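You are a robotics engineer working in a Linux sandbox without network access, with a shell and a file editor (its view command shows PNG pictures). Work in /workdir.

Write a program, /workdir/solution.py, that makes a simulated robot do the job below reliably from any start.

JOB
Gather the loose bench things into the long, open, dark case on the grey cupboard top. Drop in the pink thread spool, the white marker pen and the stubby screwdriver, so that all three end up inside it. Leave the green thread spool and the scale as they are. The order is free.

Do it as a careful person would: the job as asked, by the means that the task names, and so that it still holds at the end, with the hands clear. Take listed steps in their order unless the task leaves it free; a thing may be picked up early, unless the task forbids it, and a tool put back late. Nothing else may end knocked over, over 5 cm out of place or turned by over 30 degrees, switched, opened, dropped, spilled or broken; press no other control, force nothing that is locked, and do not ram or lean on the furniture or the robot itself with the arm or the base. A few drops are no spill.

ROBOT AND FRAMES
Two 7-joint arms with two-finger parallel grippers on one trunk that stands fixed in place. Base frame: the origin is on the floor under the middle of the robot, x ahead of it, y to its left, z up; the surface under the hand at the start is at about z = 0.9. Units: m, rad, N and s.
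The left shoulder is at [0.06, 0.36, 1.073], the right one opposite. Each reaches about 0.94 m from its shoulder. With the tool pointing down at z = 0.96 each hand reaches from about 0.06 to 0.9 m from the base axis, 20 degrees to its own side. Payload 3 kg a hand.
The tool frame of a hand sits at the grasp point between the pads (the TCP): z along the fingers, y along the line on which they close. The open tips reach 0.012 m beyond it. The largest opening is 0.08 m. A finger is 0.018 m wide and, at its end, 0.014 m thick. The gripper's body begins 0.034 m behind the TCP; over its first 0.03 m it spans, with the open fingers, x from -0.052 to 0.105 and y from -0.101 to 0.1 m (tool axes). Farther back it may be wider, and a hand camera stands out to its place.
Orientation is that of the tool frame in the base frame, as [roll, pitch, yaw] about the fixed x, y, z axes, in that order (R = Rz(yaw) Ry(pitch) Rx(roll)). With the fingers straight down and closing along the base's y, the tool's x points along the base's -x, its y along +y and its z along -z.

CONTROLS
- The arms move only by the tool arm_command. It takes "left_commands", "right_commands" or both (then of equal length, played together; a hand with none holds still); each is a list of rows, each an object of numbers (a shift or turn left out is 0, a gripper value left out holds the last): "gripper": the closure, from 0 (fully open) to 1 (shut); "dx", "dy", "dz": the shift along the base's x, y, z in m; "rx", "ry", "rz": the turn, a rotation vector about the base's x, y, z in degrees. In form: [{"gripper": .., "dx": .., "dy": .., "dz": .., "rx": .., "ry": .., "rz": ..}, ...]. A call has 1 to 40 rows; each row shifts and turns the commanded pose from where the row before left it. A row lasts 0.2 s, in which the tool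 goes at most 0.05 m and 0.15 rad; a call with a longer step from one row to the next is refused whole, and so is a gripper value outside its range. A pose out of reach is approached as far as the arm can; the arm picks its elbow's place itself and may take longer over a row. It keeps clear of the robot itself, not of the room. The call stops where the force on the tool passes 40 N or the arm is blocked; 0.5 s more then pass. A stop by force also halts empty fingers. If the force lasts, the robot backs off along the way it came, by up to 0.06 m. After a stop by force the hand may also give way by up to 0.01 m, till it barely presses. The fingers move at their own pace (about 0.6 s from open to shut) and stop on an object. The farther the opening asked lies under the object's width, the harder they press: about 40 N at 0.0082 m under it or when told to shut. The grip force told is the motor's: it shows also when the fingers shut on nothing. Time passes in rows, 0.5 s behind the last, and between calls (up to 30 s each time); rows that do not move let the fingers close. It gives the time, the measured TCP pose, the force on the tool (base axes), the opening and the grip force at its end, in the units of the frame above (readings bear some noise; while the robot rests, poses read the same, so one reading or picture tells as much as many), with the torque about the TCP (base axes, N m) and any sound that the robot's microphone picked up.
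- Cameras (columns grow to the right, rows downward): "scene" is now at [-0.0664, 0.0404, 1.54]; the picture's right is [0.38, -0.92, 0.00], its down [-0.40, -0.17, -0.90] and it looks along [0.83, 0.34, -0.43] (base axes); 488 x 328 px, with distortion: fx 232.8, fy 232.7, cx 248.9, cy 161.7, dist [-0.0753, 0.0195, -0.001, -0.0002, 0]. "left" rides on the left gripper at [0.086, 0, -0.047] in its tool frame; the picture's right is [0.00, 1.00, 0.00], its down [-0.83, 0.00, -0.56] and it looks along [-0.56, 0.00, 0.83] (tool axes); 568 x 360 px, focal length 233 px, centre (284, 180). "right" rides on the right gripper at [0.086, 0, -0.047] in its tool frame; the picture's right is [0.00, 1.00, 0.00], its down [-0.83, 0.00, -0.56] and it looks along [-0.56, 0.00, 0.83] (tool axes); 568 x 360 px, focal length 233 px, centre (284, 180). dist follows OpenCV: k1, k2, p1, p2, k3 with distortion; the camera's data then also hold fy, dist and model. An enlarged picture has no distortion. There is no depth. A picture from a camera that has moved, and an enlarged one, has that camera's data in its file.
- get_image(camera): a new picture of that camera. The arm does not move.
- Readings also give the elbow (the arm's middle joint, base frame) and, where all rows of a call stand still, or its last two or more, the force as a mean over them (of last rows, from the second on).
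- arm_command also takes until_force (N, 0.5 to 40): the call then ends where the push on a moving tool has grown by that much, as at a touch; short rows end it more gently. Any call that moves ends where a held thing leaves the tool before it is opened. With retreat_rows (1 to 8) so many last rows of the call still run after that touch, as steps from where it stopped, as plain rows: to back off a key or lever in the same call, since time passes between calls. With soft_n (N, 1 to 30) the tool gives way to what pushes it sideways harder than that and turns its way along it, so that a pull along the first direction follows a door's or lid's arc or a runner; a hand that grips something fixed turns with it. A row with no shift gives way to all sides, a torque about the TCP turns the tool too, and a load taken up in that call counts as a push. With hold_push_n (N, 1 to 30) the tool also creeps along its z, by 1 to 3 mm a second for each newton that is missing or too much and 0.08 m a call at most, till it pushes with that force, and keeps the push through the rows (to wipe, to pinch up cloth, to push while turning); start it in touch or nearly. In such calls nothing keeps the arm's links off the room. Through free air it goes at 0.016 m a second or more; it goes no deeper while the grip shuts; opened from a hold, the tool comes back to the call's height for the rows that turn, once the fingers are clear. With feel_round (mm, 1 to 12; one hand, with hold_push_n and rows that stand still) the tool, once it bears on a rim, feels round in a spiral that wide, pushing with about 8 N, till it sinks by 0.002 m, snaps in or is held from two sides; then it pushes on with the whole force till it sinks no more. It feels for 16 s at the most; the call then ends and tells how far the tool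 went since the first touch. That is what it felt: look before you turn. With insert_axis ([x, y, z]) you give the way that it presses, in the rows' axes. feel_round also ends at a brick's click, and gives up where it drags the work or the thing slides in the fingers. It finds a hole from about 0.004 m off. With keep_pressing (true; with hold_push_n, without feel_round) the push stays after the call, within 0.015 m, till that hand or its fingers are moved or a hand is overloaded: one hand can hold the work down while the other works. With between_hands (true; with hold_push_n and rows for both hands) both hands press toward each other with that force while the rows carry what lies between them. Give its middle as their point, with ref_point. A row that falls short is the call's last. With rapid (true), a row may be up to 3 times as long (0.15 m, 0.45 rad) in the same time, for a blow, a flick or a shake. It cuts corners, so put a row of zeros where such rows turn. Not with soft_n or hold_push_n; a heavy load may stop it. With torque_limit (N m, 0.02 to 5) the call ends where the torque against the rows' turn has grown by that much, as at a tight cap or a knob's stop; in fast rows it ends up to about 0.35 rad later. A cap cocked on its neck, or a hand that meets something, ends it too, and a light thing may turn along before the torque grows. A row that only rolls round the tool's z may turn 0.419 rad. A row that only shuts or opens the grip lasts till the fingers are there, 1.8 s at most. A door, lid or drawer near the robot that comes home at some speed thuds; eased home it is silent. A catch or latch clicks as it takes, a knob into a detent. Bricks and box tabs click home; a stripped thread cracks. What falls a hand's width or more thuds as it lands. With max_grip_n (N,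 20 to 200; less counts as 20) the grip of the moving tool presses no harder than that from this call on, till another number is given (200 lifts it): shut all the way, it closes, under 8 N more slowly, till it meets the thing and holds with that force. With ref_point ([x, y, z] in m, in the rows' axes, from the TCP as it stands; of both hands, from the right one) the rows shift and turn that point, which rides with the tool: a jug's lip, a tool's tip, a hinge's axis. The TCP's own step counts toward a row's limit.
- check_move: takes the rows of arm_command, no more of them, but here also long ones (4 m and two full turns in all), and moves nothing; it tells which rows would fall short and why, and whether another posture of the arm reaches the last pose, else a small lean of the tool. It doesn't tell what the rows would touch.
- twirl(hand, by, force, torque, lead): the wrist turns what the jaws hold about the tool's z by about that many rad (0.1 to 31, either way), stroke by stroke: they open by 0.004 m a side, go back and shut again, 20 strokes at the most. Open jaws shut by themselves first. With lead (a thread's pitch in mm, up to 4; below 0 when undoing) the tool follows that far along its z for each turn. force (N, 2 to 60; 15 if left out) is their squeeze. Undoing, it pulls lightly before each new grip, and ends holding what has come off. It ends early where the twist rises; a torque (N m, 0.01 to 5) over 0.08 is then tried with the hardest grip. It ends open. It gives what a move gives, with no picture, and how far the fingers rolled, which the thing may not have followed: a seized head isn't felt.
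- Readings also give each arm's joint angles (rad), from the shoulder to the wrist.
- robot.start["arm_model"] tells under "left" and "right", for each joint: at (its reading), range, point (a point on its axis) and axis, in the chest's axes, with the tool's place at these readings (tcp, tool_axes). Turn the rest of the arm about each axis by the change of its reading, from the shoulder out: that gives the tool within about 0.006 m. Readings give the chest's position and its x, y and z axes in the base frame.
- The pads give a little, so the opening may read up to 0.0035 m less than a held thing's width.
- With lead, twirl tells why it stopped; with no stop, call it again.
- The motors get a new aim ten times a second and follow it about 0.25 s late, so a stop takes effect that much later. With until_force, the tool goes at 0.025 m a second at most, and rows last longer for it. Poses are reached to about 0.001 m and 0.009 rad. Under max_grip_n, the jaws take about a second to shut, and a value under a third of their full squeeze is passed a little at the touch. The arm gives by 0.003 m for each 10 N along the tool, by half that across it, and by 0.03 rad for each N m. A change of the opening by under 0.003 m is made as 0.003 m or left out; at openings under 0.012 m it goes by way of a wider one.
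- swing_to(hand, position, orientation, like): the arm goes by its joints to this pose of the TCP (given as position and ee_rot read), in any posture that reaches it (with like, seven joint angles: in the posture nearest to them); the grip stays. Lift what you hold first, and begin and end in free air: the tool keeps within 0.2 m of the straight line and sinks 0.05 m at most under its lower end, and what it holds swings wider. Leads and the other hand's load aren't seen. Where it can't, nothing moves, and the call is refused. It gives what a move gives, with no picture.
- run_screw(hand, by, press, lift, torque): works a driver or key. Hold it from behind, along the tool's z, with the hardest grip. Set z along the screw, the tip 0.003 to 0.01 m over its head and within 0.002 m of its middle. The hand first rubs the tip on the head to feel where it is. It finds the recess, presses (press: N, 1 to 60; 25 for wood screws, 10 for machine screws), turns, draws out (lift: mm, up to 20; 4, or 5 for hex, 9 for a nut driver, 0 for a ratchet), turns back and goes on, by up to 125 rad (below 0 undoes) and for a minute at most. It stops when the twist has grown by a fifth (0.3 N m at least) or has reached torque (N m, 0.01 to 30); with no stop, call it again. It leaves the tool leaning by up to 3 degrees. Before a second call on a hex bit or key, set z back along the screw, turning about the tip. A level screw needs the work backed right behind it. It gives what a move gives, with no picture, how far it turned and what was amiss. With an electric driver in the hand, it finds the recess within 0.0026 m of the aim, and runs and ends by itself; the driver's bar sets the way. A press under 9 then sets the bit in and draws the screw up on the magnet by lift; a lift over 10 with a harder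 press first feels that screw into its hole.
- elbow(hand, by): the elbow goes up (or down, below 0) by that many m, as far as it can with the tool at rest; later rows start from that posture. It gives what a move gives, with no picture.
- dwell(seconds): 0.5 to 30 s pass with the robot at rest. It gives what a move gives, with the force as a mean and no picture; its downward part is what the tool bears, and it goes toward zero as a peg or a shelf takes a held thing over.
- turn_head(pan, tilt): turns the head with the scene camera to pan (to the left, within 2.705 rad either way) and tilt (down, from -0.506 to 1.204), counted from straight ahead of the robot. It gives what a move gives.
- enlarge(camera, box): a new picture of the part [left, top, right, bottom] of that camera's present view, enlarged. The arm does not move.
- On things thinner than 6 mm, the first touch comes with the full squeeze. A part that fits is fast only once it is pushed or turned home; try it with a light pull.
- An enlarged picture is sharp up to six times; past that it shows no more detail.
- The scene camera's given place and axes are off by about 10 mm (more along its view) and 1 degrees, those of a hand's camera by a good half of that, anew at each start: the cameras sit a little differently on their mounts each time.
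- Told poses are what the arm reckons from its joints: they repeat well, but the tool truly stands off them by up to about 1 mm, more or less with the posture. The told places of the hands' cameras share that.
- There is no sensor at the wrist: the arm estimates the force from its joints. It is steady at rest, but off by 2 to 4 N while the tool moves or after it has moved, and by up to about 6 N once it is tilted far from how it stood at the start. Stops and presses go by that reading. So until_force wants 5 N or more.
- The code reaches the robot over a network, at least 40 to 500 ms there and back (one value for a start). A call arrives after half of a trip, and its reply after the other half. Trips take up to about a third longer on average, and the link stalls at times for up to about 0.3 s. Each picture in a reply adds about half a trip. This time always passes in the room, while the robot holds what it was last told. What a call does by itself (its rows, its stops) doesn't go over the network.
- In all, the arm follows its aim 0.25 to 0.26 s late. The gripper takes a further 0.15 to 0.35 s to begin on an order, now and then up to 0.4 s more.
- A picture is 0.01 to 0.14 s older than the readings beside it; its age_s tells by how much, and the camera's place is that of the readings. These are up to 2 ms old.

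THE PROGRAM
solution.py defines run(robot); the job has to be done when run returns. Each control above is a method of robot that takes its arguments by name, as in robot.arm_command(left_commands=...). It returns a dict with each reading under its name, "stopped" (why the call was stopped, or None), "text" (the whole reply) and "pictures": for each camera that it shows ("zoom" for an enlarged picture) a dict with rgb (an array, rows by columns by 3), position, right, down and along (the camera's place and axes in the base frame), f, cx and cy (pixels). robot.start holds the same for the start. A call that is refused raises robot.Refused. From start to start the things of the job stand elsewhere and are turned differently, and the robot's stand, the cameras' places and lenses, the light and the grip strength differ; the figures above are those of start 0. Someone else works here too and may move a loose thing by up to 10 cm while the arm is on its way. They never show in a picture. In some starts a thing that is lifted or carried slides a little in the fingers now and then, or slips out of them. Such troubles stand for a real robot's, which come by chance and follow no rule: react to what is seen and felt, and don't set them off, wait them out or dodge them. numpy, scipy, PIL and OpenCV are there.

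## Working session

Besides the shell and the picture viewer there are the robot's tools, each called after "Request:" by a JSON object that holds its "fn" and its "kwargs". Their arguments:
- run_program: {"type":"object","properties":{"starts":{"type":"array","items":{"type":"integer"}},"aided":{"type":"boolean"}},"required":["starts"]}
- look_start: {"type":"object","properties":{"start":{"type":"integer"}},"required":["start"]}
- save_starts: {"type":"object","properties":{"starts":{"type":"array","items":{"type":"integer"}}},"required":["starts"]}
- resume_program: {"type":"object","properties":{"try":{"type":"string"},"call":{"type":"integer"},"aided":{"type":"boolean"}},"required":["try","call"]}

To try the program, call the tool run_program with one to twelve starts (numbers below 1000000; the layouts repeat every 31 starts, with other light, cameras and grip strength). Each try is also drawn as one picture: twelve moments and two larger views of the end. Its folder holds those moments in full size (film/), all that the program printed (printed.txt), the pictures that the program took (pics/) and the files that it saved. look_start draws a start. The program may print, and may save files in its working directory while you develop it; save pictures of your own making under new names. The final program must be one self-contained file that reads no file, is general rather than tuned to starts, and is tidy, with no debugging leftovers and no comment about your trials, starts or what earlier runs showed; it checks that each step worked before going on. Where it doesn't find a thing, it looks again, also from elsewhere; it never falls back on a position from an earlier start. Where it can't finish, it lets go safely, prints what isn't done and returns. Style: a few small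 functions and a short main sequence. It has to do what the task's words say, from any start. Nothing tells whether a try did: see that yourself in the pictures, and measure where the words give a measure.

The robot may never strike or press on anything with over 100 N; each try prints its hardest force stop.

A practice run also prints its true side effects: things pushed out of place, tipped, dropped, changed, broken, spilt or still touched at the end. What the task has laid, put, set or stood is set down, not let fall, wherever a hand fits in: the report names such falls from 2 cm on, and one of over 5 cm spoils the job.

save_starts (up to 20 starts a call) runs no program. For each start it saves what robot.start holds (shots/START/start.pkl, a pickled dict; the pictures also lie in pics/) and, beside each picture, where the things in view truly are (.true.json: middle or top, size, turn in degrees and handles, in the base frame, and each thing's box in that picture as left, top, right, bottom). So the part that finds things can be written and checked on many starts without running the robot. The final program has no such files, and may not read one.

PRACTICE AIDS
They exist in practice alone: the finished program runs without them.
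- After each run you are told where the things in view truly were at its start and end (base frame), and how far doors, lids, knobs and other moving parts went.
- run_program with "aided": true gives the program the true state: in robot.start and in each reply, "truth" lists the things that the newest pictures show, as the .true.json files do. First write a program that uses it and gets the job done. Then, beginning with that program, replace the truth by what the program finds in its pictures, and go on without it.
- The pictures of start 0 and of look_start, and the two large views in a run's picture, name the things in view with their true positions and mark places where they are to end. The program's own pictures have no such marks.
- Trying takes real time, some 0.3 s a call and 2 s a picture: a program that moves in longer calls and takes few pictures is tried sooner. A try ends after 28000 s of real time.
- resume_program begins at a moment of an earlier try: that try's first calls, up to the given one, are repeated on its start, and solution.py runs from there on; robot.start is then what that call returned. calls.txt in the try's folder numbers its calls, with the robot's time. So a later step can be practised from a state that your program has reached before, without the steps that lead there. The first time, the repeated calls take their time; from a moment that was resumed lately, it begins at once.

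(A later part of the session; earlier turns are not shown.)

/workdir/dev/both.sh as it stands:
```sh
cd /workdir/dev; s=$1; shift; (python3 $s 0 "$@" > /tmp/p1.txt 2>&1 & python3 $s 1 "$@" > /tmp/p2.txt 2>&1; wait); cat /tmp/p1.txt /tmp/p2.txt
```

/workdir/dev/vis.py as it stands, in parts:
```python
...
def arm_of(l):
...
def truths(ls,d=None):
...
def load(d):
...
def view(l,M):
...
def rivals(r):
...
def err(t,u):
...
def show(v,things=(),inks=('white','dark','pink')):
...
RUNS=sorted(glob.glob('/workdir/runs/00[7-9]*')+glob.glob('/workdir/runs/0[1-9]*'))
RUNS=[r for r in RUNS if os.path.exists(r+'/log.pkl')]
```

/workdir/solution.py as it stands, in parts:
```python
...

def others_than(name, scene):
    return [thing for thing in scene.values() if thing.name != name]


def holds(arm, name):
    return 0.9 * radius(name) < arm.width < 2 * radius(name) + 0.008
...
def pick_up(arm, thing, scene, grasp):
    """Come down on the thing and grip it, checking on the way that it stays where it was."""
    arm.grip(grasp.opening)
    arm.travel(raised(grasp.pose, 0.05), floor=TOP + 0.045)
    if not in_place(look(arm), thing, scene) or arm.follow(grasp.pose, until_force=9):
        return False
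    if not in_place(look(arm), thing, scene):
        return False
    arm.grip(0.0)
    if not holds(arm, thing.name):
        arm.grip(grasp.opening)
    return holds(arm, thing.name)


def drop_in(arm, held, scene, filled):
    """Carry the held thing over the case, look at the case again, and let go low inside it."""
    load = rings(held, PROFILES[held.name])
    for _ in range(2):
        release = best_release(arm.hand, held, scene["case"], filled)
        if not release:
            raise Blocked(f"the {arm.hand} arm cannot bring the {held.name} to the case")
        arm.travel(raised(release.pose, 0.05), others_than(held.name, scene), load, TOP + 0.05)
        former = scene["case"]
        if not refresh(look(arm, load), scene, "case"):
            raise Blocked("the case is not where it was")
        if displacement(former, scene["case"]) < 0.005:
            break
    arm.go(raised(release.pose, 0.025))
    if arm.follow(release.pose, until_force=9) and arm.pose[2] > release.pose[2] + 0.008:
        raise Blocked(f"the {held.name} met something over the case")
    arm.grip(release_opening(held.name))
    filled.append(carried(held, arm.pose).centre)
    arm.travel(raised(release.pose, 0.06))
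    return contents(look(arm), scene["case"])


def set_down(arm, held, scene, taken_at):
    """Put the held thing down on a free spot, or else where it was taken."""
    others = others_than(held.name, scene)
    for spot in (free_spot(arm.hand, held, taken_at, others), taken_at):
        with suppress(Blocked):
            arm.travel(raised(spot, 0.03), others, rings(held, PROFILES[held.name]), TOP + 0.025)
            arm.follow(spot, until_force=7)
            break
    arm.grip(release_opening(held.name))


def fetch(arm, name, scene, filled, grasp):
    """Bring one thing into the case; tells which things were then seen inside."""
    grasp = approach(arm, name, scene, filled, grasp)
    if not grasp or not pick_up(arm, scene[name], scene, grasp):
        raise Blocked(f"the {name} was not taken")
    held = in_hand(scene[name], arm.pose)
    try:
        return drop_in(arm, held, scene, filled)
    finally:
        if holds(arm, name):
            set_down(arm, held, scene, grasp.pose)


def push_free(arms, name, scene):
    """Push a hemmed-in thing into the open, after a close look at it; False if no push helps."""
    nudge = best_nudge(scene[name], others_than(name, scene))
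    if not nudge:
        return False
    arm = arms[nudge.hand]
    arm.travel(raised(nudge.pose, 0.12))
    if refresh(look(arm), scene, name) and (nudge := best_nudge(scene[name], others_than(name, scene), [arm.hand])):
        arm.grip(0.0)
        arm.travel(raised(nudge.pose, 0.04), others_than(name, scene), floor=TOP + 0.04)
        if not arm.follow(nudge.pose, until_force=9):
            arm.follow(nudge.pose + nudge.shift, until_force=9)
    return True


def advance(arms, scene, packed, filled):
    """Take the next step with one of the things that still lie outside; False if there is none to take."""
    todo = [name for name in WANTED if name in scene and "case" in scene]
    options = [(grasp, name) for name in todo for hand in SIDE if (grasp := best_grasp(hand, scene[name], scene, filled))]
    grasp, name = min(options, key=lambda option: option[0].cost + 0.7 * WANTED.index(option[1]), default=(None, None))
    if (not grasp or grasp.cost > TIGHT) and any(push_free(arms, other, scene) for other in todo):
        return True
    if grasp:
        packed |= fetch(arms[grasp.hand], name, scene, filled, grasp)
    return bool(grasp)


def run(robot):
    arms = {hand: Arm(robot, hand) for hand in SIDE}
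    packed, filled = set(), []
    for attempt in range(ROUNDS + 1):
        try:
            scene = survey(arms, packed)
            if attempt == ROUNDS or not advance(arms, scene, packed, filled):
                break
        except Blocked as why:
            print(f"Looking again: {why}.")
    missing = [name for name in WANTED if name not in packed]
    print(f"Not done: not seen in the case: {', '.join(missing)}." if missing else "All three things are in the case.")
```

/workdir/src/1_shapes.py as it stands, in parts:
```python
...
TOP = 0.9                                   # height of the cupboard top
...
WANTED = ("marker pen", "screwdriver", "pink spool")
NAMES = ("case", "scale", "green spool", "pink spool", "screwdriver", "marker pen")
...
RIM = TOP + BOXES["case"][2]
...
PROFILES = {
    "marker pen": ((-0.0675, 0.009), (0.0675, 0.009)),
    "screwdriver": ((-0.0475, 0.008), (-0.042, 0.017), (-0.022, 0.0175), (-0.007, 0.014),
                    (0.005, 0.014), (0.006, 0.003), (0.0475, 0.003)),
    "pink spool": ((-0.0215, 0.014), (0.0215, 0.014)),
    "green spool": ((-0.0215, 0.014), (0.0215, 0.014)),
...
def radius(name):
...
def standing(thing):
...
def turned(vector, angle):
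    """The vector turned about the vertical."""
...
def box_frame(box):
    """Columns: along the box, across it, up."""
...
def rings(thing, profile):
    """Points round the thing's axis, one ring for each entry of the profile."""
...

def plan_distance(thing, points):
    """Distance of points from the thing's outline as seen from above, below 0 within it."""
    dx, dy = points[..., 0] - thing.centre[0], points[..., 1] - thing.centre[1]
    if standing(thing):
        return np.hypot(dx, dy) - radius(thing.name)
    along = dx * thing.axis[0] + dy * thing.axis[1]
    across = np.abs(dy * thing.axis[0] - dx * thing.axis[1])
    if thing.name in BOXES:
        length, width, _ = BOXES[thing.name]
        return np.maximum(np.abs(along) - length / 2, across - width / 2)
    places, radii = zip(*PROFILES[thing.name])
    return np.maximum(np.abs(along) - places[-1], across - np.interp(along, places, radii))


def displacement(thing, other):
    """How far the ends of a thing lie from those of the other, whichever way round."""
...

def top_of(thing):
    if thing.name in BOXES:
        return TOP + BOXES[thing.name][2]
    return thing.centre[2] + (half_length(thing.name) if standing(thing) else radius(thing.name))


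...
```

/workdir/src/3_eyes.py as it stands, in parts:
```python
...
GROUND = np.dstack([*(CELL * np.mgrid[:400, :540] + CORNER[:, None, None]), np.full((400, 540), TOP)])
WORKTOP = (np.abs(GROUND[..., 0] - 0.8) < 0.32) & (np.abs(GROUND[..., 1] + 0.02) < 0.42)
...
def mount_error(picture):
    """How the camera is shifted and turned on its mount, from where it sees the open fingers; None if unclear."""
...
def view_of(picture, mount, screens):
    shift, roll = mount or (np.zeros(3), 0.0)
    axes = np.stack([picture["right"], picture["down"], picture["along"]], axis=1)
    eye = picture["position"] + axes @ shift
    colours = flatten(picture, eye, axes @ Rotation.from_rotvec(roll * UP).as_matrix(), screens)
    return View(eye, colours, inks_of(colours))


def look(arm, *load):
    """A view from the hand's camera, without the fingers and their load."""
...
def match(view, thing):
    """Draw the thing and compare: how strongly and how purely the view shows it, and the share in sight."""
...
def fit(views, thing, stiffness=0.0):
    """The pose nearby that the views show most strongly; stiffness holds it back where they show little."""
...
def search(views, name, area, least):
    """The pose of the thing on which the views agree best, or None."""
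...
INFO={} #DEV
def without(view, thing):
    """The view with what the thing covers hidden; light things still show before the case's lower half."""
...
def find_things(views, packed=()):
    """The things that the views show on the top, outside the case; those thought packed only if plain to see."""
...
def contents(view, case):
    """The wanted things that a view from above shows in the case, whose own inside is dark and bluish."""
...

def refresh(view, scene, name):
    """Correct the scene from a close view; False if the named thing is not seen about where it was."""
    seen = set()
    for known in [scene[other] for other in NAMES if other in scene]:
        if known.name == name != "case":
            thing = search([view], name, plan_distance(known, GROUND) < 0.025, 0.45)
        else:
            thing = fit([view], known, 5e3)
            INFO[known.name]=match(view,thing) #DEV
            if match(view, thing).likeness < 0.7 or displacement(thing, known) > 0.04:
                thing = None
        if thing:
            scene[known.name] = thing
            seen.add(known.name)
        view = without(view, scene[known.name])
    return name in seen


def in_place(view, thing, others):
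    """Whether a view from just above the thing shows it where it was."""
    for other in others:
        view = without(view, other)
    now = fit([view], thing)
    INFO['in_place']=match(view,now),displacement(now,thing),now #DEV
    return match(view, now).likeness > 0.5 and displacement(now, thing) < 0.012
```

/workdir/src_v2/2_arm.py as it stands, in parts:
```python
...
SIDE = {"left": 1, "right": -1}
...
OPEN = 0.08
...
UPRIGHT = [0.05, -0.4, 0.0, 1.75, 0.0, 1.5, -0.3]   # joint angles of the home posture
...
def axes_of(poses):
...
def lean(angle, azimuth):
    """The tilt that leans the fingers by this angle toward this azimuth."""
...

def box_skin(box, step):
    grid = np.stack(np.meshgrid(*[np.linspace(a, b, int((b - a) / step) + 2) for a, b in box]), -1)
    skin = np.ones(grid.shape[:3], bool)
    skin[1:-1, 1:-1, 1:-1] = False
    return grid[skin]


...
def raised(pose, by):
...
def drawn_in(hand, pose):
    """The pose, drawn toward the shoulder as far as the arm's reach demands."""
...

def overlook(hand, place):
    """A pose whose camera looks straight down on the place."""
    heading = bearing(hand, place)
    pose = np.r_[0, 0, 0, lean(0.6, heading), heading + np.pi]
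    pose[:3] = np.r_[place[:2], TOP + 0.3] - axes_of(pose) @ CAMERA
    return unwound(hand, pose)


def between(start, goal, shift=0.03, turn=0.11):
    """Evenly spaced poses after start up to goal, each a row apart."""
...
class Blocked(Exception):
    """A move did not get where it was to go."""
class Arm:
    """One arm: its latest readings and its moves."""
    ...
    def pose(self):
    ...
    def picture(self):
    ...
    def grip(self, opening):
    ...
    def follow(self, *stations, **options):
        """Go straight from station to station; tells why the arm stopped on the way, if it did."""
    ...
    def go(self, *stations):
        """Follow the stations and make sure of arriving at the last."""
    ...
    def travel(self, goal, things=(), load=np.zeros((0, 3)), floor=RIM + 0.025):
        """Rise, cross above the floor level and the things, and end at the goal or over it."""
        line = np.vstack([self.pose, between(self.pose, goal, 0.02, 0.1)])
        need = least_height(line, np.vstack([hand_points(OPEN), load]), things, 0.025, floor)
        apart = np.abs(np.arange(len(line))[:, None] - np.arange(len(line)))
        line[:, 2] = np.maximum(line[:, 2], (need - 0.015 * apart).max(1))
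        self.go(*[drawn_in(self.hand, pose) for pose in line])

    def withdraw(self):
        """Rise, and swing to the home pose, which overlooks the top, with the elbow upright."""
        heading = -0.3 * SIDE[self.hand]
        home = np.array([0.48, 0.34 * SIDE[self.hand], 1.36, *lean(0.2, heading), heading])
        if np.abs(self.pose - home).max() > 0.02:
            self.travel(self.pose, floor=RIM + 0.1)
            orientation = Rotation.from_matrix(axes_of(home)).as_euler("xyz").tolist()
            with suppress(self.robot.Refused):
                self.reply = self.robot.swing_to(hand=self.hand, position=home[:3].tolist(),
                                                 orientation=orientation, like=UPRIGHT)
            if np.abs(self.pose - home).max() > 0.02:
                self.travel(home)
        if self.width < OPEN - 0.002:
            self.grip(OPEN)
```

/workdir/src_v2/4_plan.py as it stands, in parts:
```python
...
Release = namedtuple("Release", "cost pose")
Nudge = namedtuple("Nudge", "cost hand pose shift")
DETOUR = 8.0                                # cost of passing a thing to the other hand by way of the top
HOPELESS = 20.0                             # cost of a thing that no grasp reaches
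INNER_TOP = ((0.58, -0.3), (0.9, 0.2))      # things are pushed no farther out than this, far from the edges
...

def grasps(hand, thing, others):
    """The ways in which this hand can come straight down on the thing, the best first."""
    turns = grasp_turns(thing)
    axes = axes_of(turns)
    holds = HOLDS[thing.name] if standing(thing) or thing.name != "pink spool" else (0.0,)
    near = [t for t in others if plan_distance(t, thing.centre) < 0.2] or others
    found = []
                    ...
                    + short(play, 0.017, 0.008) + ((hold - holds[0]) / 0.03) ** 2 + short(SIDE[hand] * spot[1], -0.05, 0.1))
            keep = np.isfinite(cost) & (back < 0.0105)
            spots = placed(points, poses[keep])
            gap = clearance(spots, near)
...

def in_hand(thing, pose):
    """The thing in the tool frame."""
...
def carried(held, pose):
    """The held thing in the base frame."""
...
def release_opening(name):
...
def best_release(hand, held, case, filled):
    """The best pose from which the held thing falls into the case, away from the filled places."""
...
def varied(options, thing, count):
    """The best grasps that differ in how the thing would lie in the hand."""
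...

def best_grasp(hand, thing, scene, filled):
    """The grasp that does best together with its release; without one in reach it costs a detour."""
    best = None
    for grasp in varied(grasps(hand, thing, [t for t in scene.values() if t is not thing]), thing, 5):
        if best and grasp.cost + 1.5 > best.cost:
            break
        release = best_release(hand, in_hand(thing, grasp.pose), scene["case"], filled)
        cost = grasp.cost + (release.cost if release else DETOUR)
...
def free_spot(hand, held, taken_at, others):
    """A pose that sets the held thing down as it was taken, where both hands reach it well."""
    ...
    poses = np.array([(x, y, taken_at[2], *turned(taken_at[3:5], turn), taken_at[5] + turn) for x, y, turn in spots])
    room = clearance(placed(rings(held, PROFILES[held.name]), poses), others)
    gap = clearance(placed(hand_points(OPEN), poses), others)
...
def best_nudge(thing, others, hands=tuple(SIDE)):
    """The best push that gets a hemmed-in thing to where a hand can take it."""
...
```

```bash
cd /workdir/dev; cat > t_place.py <<'E'
from vis import *
np.set_printoptions(precision=2); rng=np.random.default_rng(0)
A={};V=[];FA={}
for d in RUNS[int(sys.argv[1])::2]:
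    L,M=load(d); S=None
    for i,l in enumerate(L):
        if l['hand']=='right' and arm_of(l).pose[2]>1.3 and L[i+1:] and L[i+1]['by'] in('approach','survey','push_free','peek'): S=find_things([view(k,M) for k in L[i-1:i+1]])
        if l['by']=='approach':
            T0=truths([l],d); a=arm_of(l); n=min([n for n in WANTED if n in T0],key=lambda n:np.linalg.norm((T0[n].centre-a.pose[:3])[:2]))
            S.setdefault(n,T0[n]); refresh(view(l,M),S,n)
        if l['by']=='pick_up':
            T=truths([l],d); v=view(l,M); moved=displacement(T.get(n,T0[n]),T0[n]); low=L[i-1]['by']=='pick_up'
            def check(t):
                if low: m=match(v,fit([v],t,2e4)).likeness; return m>0.35,m,0
                S2=dict(S); S2[n]=t; ok=refresh(v,S2,n); dis=displacement(S2[n],t); return ok and dis<0.01,(rivals(INFO[n])+[0])[0],dis*1000
            ok,m,dis=check(S[n])
            if moved<0.003: A.setdefault((n,low),[]).append((m,dis))
            if ok!=(moved<0.003) or moved>0.003: print(d[-11:],i,n,low,ok,'moved %.3f'%moved,'%.2f %.1f'%(m,dis))
            if not ok and moved<0.003: V.append(show(v,[S[n]],('white','dark spot','pink')))
            if moved<0.003:
              for k in range(4):
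                sh=turned([rng.uniform(0.02,0.08),0,0],rng.uniform(0,7)) if k else 0.025*S[n].axis*(1,1,0)*rng.choice([-1,1])+[0.025*standing(S[n]),0,0]
                if check(S[n]._replace(centre=S[n].centre+sh))[0]: FA.setdefault((n,low),[]).append((sh@axes_of(arm_of(l).pose)*1000).round().tolist()[:2])
for k in sorted(A): a=np.array(A[k]); print(k,len(a),'like',np.sort(a[:,0])[:3],'disp',np.sort(a[:,1])[-3:],'false ok',FA.get(k))
while len(V)%2 or not V: V.append(show(v)*0)
cv2.imwrite(f'/workdir/dev/c{sys.argv[1]}.png',np.vstack([np.hstack(V[i:i+2]) for i in range(0,min(len(V),8),2)]))
E
sh both.sh t_place.py
```

```text
007_start17 16 screwdriver False False moved 0.000 0.77 15.8
/007_start4 6 marker pen False False moved 0.000 0.52 24.4
008_start31 16 screwdriver False False moved 0.000 0.77 15.8
008_start31 26 pink spool False False moved 0.094 0.00 0.0
008_start36 16 marker pen False False moved 0.060 0.77 64.3
008_start36 23 marker pen False False moved 0.000 0.40 0.0
008_start41 6 screwdriver False False moved 0.068 0.73 53.7
('marker pen', False) 9 like [0.4  0.52 0.55] disp [ 1.98  2.66 24.35] false ok None
('marker pen', True) 9 like [0.62 0.63 0.63] disp [0. 0. 0.] false ok [[24.0, 0.0], [-37.0, 5.0], [25.0, 1.0], [32.0, -9.0], [-25.0, -0.0], [22.0, 7.0], [-25.0, 0.0], [-19.0, -11.0], [-20.0, -6.0], [25.0, 0.0], [24.0, -0.0], [59.0, 6.0], [-49.0, -21.0], [-25.0, -0.0], [-54.0, -14.0], [-25.0, 0.0], [74.0, 8.0], [-25.0, 0.0]]
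('pink spool', False) 9 like [0.72 0.72 0.76] disp [1.08 1.12 1.32] false ok None
('pink spool', True) 9 like [0.57 0.64 0.7 ] disp [0. 0. 0.] false ok [[24.0, 0.0], [-22.0, 12.0], [-22.0, 12.0], [-16.0, 19.0], [-19.0, 16.0], [-13.0, 22.0], [-22.0, 12.0], [26.0, -6.0], [-17.0, -10.0], [-22.0, 12.0], [-16.0, -20.0]]
('screwdriver', False) 8 like [0.62 0.77 0.77] disp [ 6.35 15.81 15.85] false ok None
('screwdriver', True) 8 like [0.67 0.7  0.75] disp [0. 0. 0.] false ok [[-24.0, -0.0], [13.0, 16.0], [-24.0, -0.0], [-43.0, -23.0], [-24.0, -0.0], [32.0, -15.0], [20.0, -19.0], [23.0, 0.0], [35.0, -11.0], [-23.0, 0.0], [-20.0, 2.0], [-17.0, -70.0], [-23.0, -0.0], [26.0, 11.0]]
007_start27 16 screwdriver False False moved 0.000 0.82 16.0
008_start34 6 pink spool False False moved 0.064 0.85 61.9
008_start37 4 marker pen False False moved 0.089 0.26 0.0
('marker pen', False) 9 like [0.6  0.63 0.66] disp [2.21 2.87 3.77] false ok None
('marker pen', True) 9 like [0.49 0.57 0.7 ] disp [0. 0. 0.] false ok [[25.0, 0.0], [25.0, 0.0], [30.0, 15.0], [-67.0, 0.0], [-25.0, -0.0], [-64.0, 3.0], [-25.0, -0.0], [-67.0, -11.0], [25.0, 0.0], [25.0, 0.0], [-75.0, 3.0], [25.0, 1.0], [-41.0, -15.0], [-48.0, -3.0], [-66.0, -4.0], [25.0, 0.0], [-62.0, -5.0], [25.0, 0.0], [-50.0, -15.0], [30.0, 3.0]]
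('pink spool', False) 8 like [0.72 0.77 0.78] disp [1.29 1.77 2.34] false ok None
('pink spool', True) 8 like [0.48 0.58 0.62] disp [0. 0. 0.] false ok [[-22.0, 13.0], [-20.0, 5.0], [-22.0, 12.0], [23.0, 16.0], [-22.0, 12.0], [-22.0, 12.0], [-11.0, 23.0], [-16.0, 19.0], [-76.0, 15.0], [-46.0, 14.0], [-24.0, -4.0], [-19.0, -46.0]]
('screwdriver', False) 8 like [0.75 0.78 0.78] disp [ 1.98  2.05 15.96] false ok None
('screwdriver', True) 8 like [0.74 0.76 0.76] disp [0. 0. 0.] false ok [[25.0, 1.0], [9.0, 20.0], [23.0, 1.0], [29.0, 7.0], [-22.0, -0.0], [19.0, -1.0], [18.0, -6.0], [23.0, 0.0], [23.0, 0.0], [-55.0, -51.0], [-23.0, -0.0], [23.0, 0.0], [16.0, -21.0], [-19.0, 2.0], [-22.0, -1.0]]
```

```bash
cd /workdir/dev; cat > t_case.py <<'E'
from vis import *
V=[];E=[]
for d in RUNS[int(sys.argv[1])::2]:
    L,M=load(d); S=None
    for i,l in enumerate(L):
        if l['hand']=='right' and arm_of(l).pose[2]>1.3 and L[i+1:] and L[i+1]['by'] in('approach','survey','push_free','peek'):
            S=find_things([view(k,M) for k in L[i-1:i+1+(L[i+1]['by'] in ('survey','peek'))]]); T=truths(L[i-1:i+1],d); e0=err(S['case'],T['case'])
        if l['by']=='drop_in' and l['load'] is not None:
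            v=view(l,M); S2=dict(S); ok=refresh(v,S2,'case'); e=err(S2['case'],T['case']); F=box_frame(T['case']); m=INFO['case']
            E.append((*(e0[:3]@F)[:2],e0[3],*(e[:3]@F)[:2],e[3],m.likeness))
            if not ok or abs((e[:3]@F)[1])>6 or abs((e[:3]@F)[0])>10 or abs(e[3])>3: print(d[-11:],i,ok,np.array(E[-1][:6]),'%.2f %.2f'%m[1:],'eye %.3f'%(v.eye[2]-TOP)); V.append(show(v,[T['case'],S2['case']],('white','dark','pink')))
E=np.array(E); np.set_printoptions(precision=2); print(E.std(0),np.abs(E).max(0),np.sort(E[:,-1])[:5])
while len(V)%2 or not V: V.append(show(v)*0)
cv2.imwrite(f'/workdir/dev/s{sys.argv[1]}.png',np.vstack([np.hstack(V[i:i+2]) for i in range(0,min(len(V),8),2)]))
E
sh both.sh t_case.py
```

```text
008_start31 35 False [1.3 0.1 0.5 1.3 0.1 0.5] 0.20 0.07 eye 0.157
008_start36 35 False [-3.5  2.  -0.7 -3.5  2.  -0.7] 0.57 0.11 eye 0.164
008_start39 14 False [1.  0.2 0.1 1.  0.2 0.1] 0.67 0.09 eye 0.246
008_start39 22 False [-0.8  0.1 -0.5 -0.8  0.1 -0.5] 0.63 0.11 eye 0.178
[2.52 1.03 0.48 3.2  1.58 1.06 0.16] [5.38 2.52 0.84 9.3  3.64 2.22 0.94] [0.2  0.57 0.63 0.67 0.74]
/007_start7 14 False [ 2.4  3.1 -0.6  2.4  3.1 -0.6] 0.66 0.08 eye 0.159
008_start32 26 False [ 1.9 -1.3  0.6  1.9 -1.3  0.6] 0.68 0.01 eye 0.140
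008_start40 28 False [ 0.2 -2.  -1.2  0.2 -2.  -1.2] 0.66 0.10 eye 0.194
008_start44 8 True [ 2.2 -0.  -0.4  3.9 10.5  4.5] 0.79 0.10 eye 0.165
[1.17 1.71 0.46 2.83 2.69 1.39 0.08] [ 3.26  3.55  1.15  5.99 10.46  4.46  0.93] [0.66 0.66 0.68 0.71 0.77]
```

```bash
cd /workdir; python3 - <<'E'
p='src/3_eyes.py'; s=open(p).read()
i=s.index('def refresh(')
s=s[:i]+'''def refresh(view, scene, name):
    """Correct the scene from a close view of the named thing; False if that is not seen about where it was."""
    for known in [scene[other] for other in NAMES if other in scene]:
        if known.name == name:
            thing = search([view], name, plan_distance(known, GROUND) < 0.025, 0.45)
            if not thing:
                return False
        else:
            thing = fit([view], known, 5e3)
            INFO[known.name]=match(view,thing) #DEV
            if known.name == "case" or match(view, thing).likeness < 0.7 or displacement(thing, known) > 0.04:
                thing = known
        scene[known.name] = thing
        view = without(view, thing)
    return True


def in_place(view, thing, scene):
    """Whether a close view agrees with the thing's pose, and with none along its axis clearly better."""
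    for other in others_than(thing.name, scene):
        view = without(view, other)
    now = fit([view], thing, 1e4)
    own, *slid = [match(view, now._replace(centre=now.centre + shift * now.axis * (1, 1, 0))) for shift in (0, -0.05, -0.025, 0.025, 0.05)]
    INFO['in_place']=own.likeness,max(slid).strength/(own.strength+1e-6),displacement(now,thing) #DEV
    return own.likeness > 0.42 and max(slid).strength < 1.08 * own.strength and displacement(now, thing) < 0.012
'''
open(p,'w').write(s)

p='src/1_shapes.py'; s=open(p).read()
s=s.replace('''def top_of(thing):''','''def others_than(name, scene):
    return [thing for thing in scene.values() if thing.name != name]


def top_of(thing):''')
open(p,'w').write(s)

p='src/2_arm.py'; s=open(p).read()
s=s.replace('''lean(0.6, heading), heading + np.pi]
    pose[:3] = np.r_[place[:2], TOP + 0.3]''','''lean(0.5, heading), heading + np.pi]
    pose[:3] = np.r_[place[:2], TOP + 0.33]''')
s=s.replace('''def overlook(hand, place):''','''def home(hand, tilt=0.2):
    """The pose of rest, whose camera overlooks the whole top."""
    heading = -0.3 * SIDE[hand]
    return np.array([0.48, 0.34 * SIDE[hand], 1.36, *lean(tilt, heading), heading])


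def overlook(hand, place):''')
i=s.index('    def withdraw(')
s=s[:i]+'''    def withdraw(self):
        """Rise, swing home with the elbow upright, and open the fingers."""
        rest = home(self.hand)
        if np.abs(self.pose - rest).max() > 0.02:
            self.travel(self.pose, floor=RIM + 0.1)
            orientation = Rotation.from_matrix(axes_of(rest)).as_euler("xyz").tolist()
            with suppress(self.robot.Refused):
                self.reply = self.robot.swing_to(hand=self.hand, position=rest[:3].tolist(),
                                                 orientation=orientation, like=UPRIGHT)
            if np.abs(self.pose - rest).max() > 0.02:
                self.travel(rest)
        if self.width < OPEN - 0.002:
            self.grip(OPEN)


'''
open(p,'w').write(s)

p='src/4_plan.py'; s=open(p).read()
s=s.replace('''Nudge = namedtuple("Nudge", "cost hand pose shift")
''','''Nudge = namedtuple("Nudge", "cost hand pose shift")
Past = namedtuple("Past", "filled failed")  # where loads were let go, and the poses of grasps that came to nothing
''')
s=s.replace('def grasps(hand, thing, others):','def grasps(hand, thing, others, failed=()):')
s=s.replace('''            keep = np.isfinite(cost) & (back < 0.0105)
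''','''            cost += sum(3 * np.exp(-unlikeness(poses, pose)) for pose in failed)
            keep = np.isfinite(cost) & (back < 0.0105)
''')
s=s.replace('''def grasps(hand,''','''def unlikeness(poses, pose):
    """About 1 for poses that are 3 cm or 25 degrees from the pose."""
    return ((poses[:, :3] - pose[:3]) ** 2).sum(1) / 0.03 ** 2 + ((axes_of(poses) - axes_of(pose)) ** 2).sum((1, 2)) / 0.6 ** 2


def grasps(hand,''')
s=s.replace('def best_grasp(hand, thing, scene, filled):','def best_grasp(hand, thing, scene, past):')
s=s.replace('varied(grasps(hand, thing, [t for t in scene.values() if t is not thing]), thing, 5)','varied(grasps(hand, thing, others_than(thing.name, scene), past.failed), thing, 5)')
s=s.replace('''in_hand(thing, grasp.pose), scene["case"], filled)''','''in_hand(thing, grasp.pose), scene["case"], past.filled)''')
open(p,'w').write(s)
E
cat > src/5_main.py <<'E'
# ---------------------------------------------------------------- the job

ROUNDS = 18                                 # attempts for all three things together
TIGHT = 12.0                                # a grasp that costs more waits for a push
LOOKOUTS = ((0.62, 0.2), (0.62, -0.25), (0.92, 0.25), (0.92, -0.25))


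def holds(arm, name):
    return 0.9 * radius(name) < arm.width < 2 * radius(name) + 0.008


def calibrate(arm):
    """Find how the camera sits on its mount, with the open fingers held up before the wall."""
    for tilt in (0.55, 0.8, 0.35):
        if not arm.mount:
            arm.go(home(arm.hand, tilt))
            arm.mount = mount_error(arm.picture())
    arm.go(home(arm.hand))


def look_down(arms, place):
    """A view from straight above the place, or from as near that as the arm gets."""
    arm = arms["left" if place[1] > -0.05 else "right"]
    with suppress(Blocked):
        arm.travel(overlook(arm.hand, np.array(place)))
    view = look(arm)
    arm.withdraw()
    return view


def survey(arms, thorough):
    """The things outside the case, and the names of those in it; what is missing is looked for from elsewhere."""
    for arm in arms.values():
        arm.withdraw()
        if not arm.mount:
            calibrate(arm)
    views, lookouts = [look(arm) for arm in arms.values()], list(LOOKOUTS)
    while not (case := search(views, "case", WORKTOP, 0.55)):
        if not lookouts:
            return {}, set()
        views.append(look_down(arms, lookouts.pop(0)))
    views.append(look_down(arms, case.centre))
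    packed = contents(views[-1], case)
    scene = find_things(views, packed)
    while lookouts and (thorough or set(NAMES) - set(scene) - packed):
        views.append(look_down(arms, lookouts.pop(0)))
        scene = find_things(views, packed)
    return scene, packed - set(scene)


def approach(arm, name, scene, past, grasp):
    """Hover over the thing until a close look agrees with the grasp; None if it does not come to that."""
    for _ in range(3):
        arm.travel(raised(grasp.pose, 0.1))
        if not refresh(look(arm), scene, name):
            return None
        former, grasp = grasp, best_grasp(arm.hand, scene[name], scene, past)
        if not grasp or grasp.cost > max(TIGHT, former.cost) + 3:
            return None
        if np.linalg.norm((grasp.pose - former.pose)[:3]) < 0.03 and np.abs(grasp.pose - former.pose)[3:].max() < 0.8:
            return grasp
    return None


def pick_up(arm, thing, scene, grasp):
    """Come down on the thing and grip it, checking on the way that it stays where it was."""
    arm.grip(grasp.opening)
    arm.travel(raised(grasp.pose, 0.05), floor=TOP + 0.045)
    if not in_place(look(arm), thing, scene) or arm.follow(grasp.pose, until_force=9):
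        return False
    if not in_place(look(arm), thing, scene):
        return False
    arm.grip(0.0)
    if not holds(arm, thing.name):
        arm.grip(grasp.opening)
        return False
    return True


def carry(arm, held, scene, past):
    """Bring the held thing to just above the pose in which it is to be let go, and tell that pose."""
    release = best_release(arm.hand, held, scene["case"], past.filled)
    if not release:
        raise Blocked(f"the {arm.hand} arm cannot bring the {held.name} to the case")
    arm.travel(raised(release.pose, 0.05), others_than(held.name, scene), skin(held), TOP + 0.05)
    return release.pose


def drop_in(arm, held, scene, past):
    """Carry the held thing over the case, make sure that the case is still there, and let go low in it."""
    pose = carry(arm, held, scene, past)
    if not in_place(look(arm, skin(held)), scene["case"], {}):
        arm.travel(overlook(arm.hand, scene["case"].centre), load=skin(held))
        if not (case := search([look(arm, skin(held))], "case", WORKTOP, 0.55)):
            raise Blocked("the case is not where it was")
        scene["case"] = case
        pose = carry(arm, held, scene, past)
    arm.go(raised(pose, 0.025))
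    if arm.follow(pose, until_force=9) and arm.pose[2] > pose[2] + 0.008:
        raise Blocked(f"the {held.name} met something over the case")
    arm.grip(release_opening(held.name))
    past.filled.append(carried(held, arm.pose).centre)


def set_down(arm, held, scene, taken_at):
    """Put the held thing down on a free spot, or else where it was taken."""
    others = others_than(held.name, scene)
    for spot in (free_spot(arm.hand, held, taken_at, others), taken_at):
        with suppress(Blocked):
            arm.travel(raised(spot, 0.03), others, skin(held), TOP + 0.025)
            arm.follow(spot, until_force=7)
            break
    arm.grip(release_opening(held.name))


def fetch(arm, name, scene, past, planned):
    """Bring one thing into the case, or else back onto the top."""
    grasp = approach(arm, name, scene, past, planned)
    if not grasp or not pick_up(arm, scene[name], scene, grasp):
        past.failed.append((grasp or planned).pose)
        raise Blocked(f"the {name} was not taken")
    held = in_hand(scene[name], arm.pose)
    try:
        drop_in(arm, held, scene, past)
    finally:
        if holds(arm, name):
            set_down(arm, held, scene, grasp.pose)


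def push_free(arms, name, scene):
    """Push a hemmed-in thing into the open, after a close look at it; False if no push helps."""
    nudge = best_nudge(scene[name], others_than(name, scene))
    if not nudge:
        return False
    arm = arms[nudge.hand]
    arm.travel(raised(nudge.pose, 0.12))
    if refresh(look(arm), scene, name) and (nudge := best_nudge(scene[name], others_than(name, scene), [arm.hand])):
        arm.grip(0.0)
        arm.travel(raised(nudge.pose, 0.04), others_than(name, scene), floor=TOP + 0.04)
        if not arm.follow(nudge.pose, until_force=9):
            arm.follow(nudge.pose + nudge.shift, until_force=9)
    return True


def advance(arms, scene, past):
    """Take the next step with one of the things that still lie outside; False if there is none to take."""
    todo = [name for name in WANTED if name in scene and "case" in scene]
    options = [(grasp, name) for name in todo for hand in SIDE if (grasp := best_grasp(hand, scene[name], scene, past))]
    grasp, name = min(options, key=lambda option: option[0].cost + 0.7 * WANTED.index(option[1]), default=(None, None))
    if (not grasp or grasp.cost > TIGHT) and any(push_free(arms, other, scene) for other in todo):
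        return True
    if grasp:
        fetch(arms[grasp.hand], name, scene, past, grasp)
    return bool(grasp)


def run(robot):
    arms = {hand: Arm(robot, hand) for hand in SIDE}
    past, packed, misses = Past([], []), set(), 0
    for attempt in range(ROUNDS + 1):
        try:
            scene, packed = survey(arms, thorough=misses > 1)
            if attempt == ROUNDS or not advance(arms, scene, past):
                break
            misses = 0
        except (Blocked, robot.Refused) as why:
            misses += 1
            print(f"Looking again: {why}.")
    missing = [name for name in WANTED if name not in packed]
    print(f"Not done: not seen in the case: {', '.join(missing)}." if missing else "All three things are in the case.")
E
python3 - <<'E'
p='/workdir/src/1_shapes.py'; s=open(p).read()
s=s.replace('''def plan_distance(''','''def skin(thing):
    return rings(thing, PROFILES[thing.name])


def plan_distance(''')
open(p,'w').write(s)
p='/workdir/src/4_plan.py'; s=open(p).read()
s=s.replace('rings(held, PROFILES[held.name])','skin(held)')
open(p,'w').write(s)
p='/workdir/src/2_arm.py'; s=open(p).read()
s=s.replace('def box_skin','def box_points').replace('box_skin(','box_points(').replace('''    skin = np.ones(grid.shape[:3], bool)
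    skin[1:-1, 1:-1, 1:-1] = False
    return grid[skin]''','''    outer = np.ones(grid.shape[:3], bool)
    outer[1:-1, 1:-1, 1:-1] = False
    return grid[outer]''')
open(p,'w').write(s)
E
cat > dev/logger.py <<'E'
import pickle,sys
LOG=[]
def _picture(self):
    r=self.robot.get_image(camera=self.hand); f=sys._getframe(1); load=None
    if f.f_code.co_name=='look': load=f.f_locals['load'] or None; f=f.f_back
    LOG.append(dict(hand=self.hand,pic=r['pictures'][self.hand],truth=r.get('truth',[]),load=load,by=f.f_code.co_name.replace('look_down','survey'),scene=dict((n,tuple(t)) for n,t in f.f_locals.get('scene',{}).items()),reply={k:v for k,v in self.reply.items() if k not in('pictures','truth','text')}))
    return r['pictures'][self.hand]
Arm.picture=_picture
_run=run
def run(robot):
    try: _run(robot)
    finally: pickle.dump(LOG,open('log.pkl','wb'))
E
cat > dev/build.sh <<'E'
cd /workdir; cat src/1_shapes.py src/2_arm.py src/3_eyes.py src/4_plan.py src/5_main.py $1 | grep -v '#DEV' | python3 -c "
import sys,re; s=sys.stdin.read(); s=re.sub(r'\n*(# -{20,})',r'\n\n\n\1',s); print(re.sub(r'\n{4,}','\n\n\n',s).replace('Rotation\n\n\n#','Rotation\n\n#').rstrip())" > solution.py; python3 -c "import solution"; wc -l solution.py
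E
sh dev/build.sh dev/logger.py
cd dev; python3 - <<'E'
s=open('t_place.py').read()
i=s.index('            def check(t):'); j=s.index('            ok,m,dis=check')
s=s[:i]+'''            def check(t): ok=in_place(v,t,S); return ok,INFO['in_place'][0],INFO['in_place'][2]*1000,INFO['in_place'][1]
'''+s[j:]
s=s.replace('ok,m,dis=check','ok,m,dis,sl=check').replace('append((m,dis))','append((m,dis,sl))').replace("'%.2f %.1f'%(m,dis)","'%.2f %.1f %.2f'%(m,dis,sl)").replace("'false ok'","'slid',np.sort(a[:,2])[-3:],'false ok'")
open('t_place.py','w').write(s)
E
sh both.sh t_place.py
```

```text
1024 solution.py
008_start31 26 pink spool False False moved 0.094 0.01 1.1 1.00
008_start36 16 marker pen False False moved 0.060 0.16 6.4 0.73
008_start41 6 screwdriver False False moved 0.068 -0.17 7.0 -0.12
('marker pen', False) 9 like [0.62 0.72 0.76] disp [1.16 1.19 1.27] slid [0.85 0.89 0.9 ] false ok [[-25.0, -0.0], [-42.0, 63.0], [-24.0, 0.0]]
('marker pen', True) 9 like [0.62 0.63 0.63] disp [2.82 2.83 5.64] slid [0.95 1.   1.04] false ok [[24.0, 0.0], [-37.0, 5.0], [25.0, 1.0], [32.0, -9.0], [22.0, 7.0], [-19.0, -11.0], [-20.0, -6.0], [25.0, 0.0]]
('pink spool', False) 9 like [0.75 0.75 0.79] disp [0.9  1.05 1.16] slid [1. 1. 1.] false ok [[-44.0, 60.0]]
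('pink spool', True) 9 like [0.57 0.64 0.7 ] disp [1.96 2.02 3.44] slid [1. 1. 1.] false ok None
('screwdriver', False) 8 like [0.66 0.8  0.8 ] disp [1.07 1.74 2.54] slid [0.54 0.57 0.61] false ok [[23.0, 1.0]]
('screwdriver', True) 8 like [0.66 0.72 0.75] disp [2.73 2.79 4.03] slid [0.61 0.62 0.63] false ok [[-17.0, -70.0]]
008_start34 6 pink spool False False moved 0.064 0.10 1.0 1.00
008_start37 4 marker pen False False moved 0.089 0.08 4.9 0.86
('marker pen', False) 9 like [0.69 0.75 0.77] disp [2.42 2.43 2.51] slid [0.84 0.86 0.89] false ok [[15.0, 41.0], [-25.0, -0.0], [-23.0, 6.0]]
('marker pen', True) 9 like [0.5  0.59 0.7 ] disp [3.5  4.63 5.37] slid [0.96 0.98 1.05] false ok [[25.0, 0.0], [25.0, 0.0], [25.0, 0.0], [25.0, 1.0], [25.0, 0.0], [30.0, 3.0]]
('pink spool', False) 8 like [0.75 0.82 0.83] disp [1.4  1.5  1.71] slid [1. 1. 1.] false ok None
('pink spool', True) 8 like [0.48 0.74 0.78] disp [ 1.77  1.78 10.49] slid [1. 1. 1.] false ok [[-46.0, 14.0], [-19.0, -46.0], [-48.0, 52.0]]
('screwdriver', False) 8 like [0.78 0.82 0.82] disp [1.48 1.53 3.56] slid [0.52 0.55 0.56] false ok None
('screwdriver', True) 8 like [0.75 0.76 0.78] disp [2.16 3.08 7.31] slid [0.58 0.61 0.66] false ok [[23.0, 1.0], [-55.0, -51.0]]
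```

```bash
cd /workdir; python3 - <<'E'
p='/workdir/src/2_arm.py'; s=open(p).read()
s=s.replace('''self.go(*[drawn_in(self.hand, pose) for pose in line])''','''self.go(*[drawn_in(self.hand, pose) for pose in (*between(self.pose, line[0]), *line[1:])])''')
open(p,'w').write(s)
E
sh dev/build.sh dev/logger.py
```

```text
1024 solution.py
```

Request:
{"fn": "run_program", "kwargs": {"starts": [45,46,47,49], "aided": true}}

```text
start 45: the program ran to its end; ended at 248 s after 101 calls; force stops 0; side effects: none; picture: runs/009_start45/film.png
truly, at the start (base frame, m): thread spool middle [0.878, -0.195, 0.921], turned 120.0 degrees; black case of eyelet boxes middle [0.9, 0.059, 0.943], turned 85.0 degrees; marker pen middle [0.536, -0.094, 0.909], turned -128.0 degrees; stubby screwdriver middle [0.717, 0.2, 0.916], turned 93.0 degrees; kitchen scale tare button middle [0.584, -0.335, 0.919], slid to -0.0 (shut 0.0, open 0.002); kitchen scale middle [0.67, -0.28, 0.909], turned -90.0 degrees
truly, at the end (base frame, m): thread spool middle [0.862, -0.002, 0.918], turned 172.0 degrees; black case of eyelet boxes middle [0.902, 0.059, 0.943], turned 85.0 degrees; marker pen middle [0.895, 0.047, 0.912], turned 111.0 degrees; stubby screwdriver middle [0.893, 0.155, 0.918], turned 132.0 degrees
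truly, parts that move: kitchen scale tare button slides from 0 (shut) to 2 (open) mm: -0 at the start, -0 to -0 on the way, -0 at the end; packing cupboard door turns from 0 (shut) to 108 (open) degrees: 0 at the start, 0 to 0 on the way, 0 at the end
Looking again: the marker pen was not taken.
All three things are in the case.

start 46: the program ran to its end; ended at 250 s after 102 calls; force stops 0; side effects: none; picture: runs/009_start46/film.png
truly, at the start (base frame, m): thread spool middle [0.527, 0.19, 0.921], turned -44.0 degrees; black case of eyelet boxes middle [0.924, 0.189, 0.943], turned 29.0 degrees; marker pen middle [0.65, -0.078, 0.909], turned 59.0 degrees; stubby screwdriver middle [0.537, 0.074, 0.916], turned 99.0 degrees; kitchen scale middle [0.67, -0.28, 0.909], turned -90.0 degrees; kitchen scale tare button middle [0.584, -0.335, 0.919], slid to -0.0 (shut 0.0, open 0.002)
truly, at the end (base frame, m): thread spool middle [1.048, 0.236, 0.918], turned -169.0 degrees; black case of eyelet boxes middle [0.924, 0.189, 0.943], turned 29.0 degrees; marker pen middle [0.878, 0.174, 0.912], turned -178.0 degrees; stubby screwdriver middle [0.826, 0.15, 0.92], turned 170.0 degrees
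truly, parts that move: kitchen scale tare button slides from 0 (shut) to 2 (open) mm: -0 at the start, -0 to -0 on the way, -0 at the end; packing cupboard door turns from 0 (shut) to 108 (open) degrees: 0 at the start, 0 to 0 on the way, 0 at the end
Looking again: the pink spool was not taken.
All three things are in the case.

start 47: the program ran to its end; ended at 187 s after 83 calls; force stops 0; side effects: none; picture: runs/009_start47/film.png
truly, at the start (base frame, m): thread spool middle [0.658, 0.0, 0.921], turned -38.0 degrees; black case of eyelet boxes middle [0.923, 0.125, 0.943], turned 0.0 degrees; marker pen middle [0.871, -0.119, 0.909], turned 179.0 degrees; stubby screwdriver middle [0.626, 0.164, 0.916], turned 58.0 degrees; kitchen scale tare button middle [0.584, -0.285, 0.919], slid to -0.0 (shut 0.0, open 0.002); kitchen scale middle [0.67, -0.23, 0.909], turned -90.0 degrees
truly, at the end (base frame, m): thread spool middle [0.891, 0.16, 0.918], turned -90.0 degrees; black case of eyelet boxes middle [0.923, 0.125, 0.943], turned -1.0 degrees; marker pen middle [0.856, 0.086, 0.914], turned 0.0 degrees; stubby screwdriver middle [0.819, 0.139, 0.92], turned 136.0 degrees
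truly, parts that move: kitchen scale tare button slides from 0 (shut) to 2 (open) mm: -0 at the start, -0 to -0 on the way, -0 at the end; packing cupboard door turns from 0 (shut) to 108 (open) degrees: 0 at the start, 0 to 0 on the way, 0 at the end
All three things are in the case.

start 49: the program ran to its end; ended at 447 s after 153 calls; force stops 0; side effects: none; picture: runs/009_start49/film.png
truly, at the start (base frame, m): thread spool middle [0.789, -0.008, 0.921], turned 93.0 degrees; black case of eyelet boxes middle [0.957, 0.093, 0.943], turned 104.0 degrees; marker pen middle [0.608, 0.062, 0.909], turned -119.0 degrees; stubby screwdriver middle [0.777, 0.147, 0.916], turned -28.0 degrees; kitchen scale tare button middle [0.584, -0.285, 0.919], slid to -0.0 (shut 0.0, open 0.002); kitchen scale middle [0.67, -0.23, 0.909], turned -90.0 degrees
truly, at the end (base frame, m): thread spool middle [0.931, 0.213, 0.918], turned 7.0 degrees; black case of eyelet boxes middle [0.957, 0.093, 0.943], turned 104.0 degrees; marker pen middle [0.944, 0.137, 0.912], turned 136.0 degrees; stubby screwdriver middle [0.971, 0.19, 0.95], turned 46.0 degrees
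truly, parts that move: kitchen scale tare button slides from 0 (shut) to 2 (open) mm: -0 at the start, -0 to -0 on the way, -0 at the end; packing cupboard door turns from 0 (shut) to 108 (open) degrees: 0 at the start, 0 to 0 on the way, 0 at the end
Looking again: the marker pen was not taken.
Looking again: the marker pen was not taken.
Looking again: the pink spool was not taken.
All three things are in the case.
```

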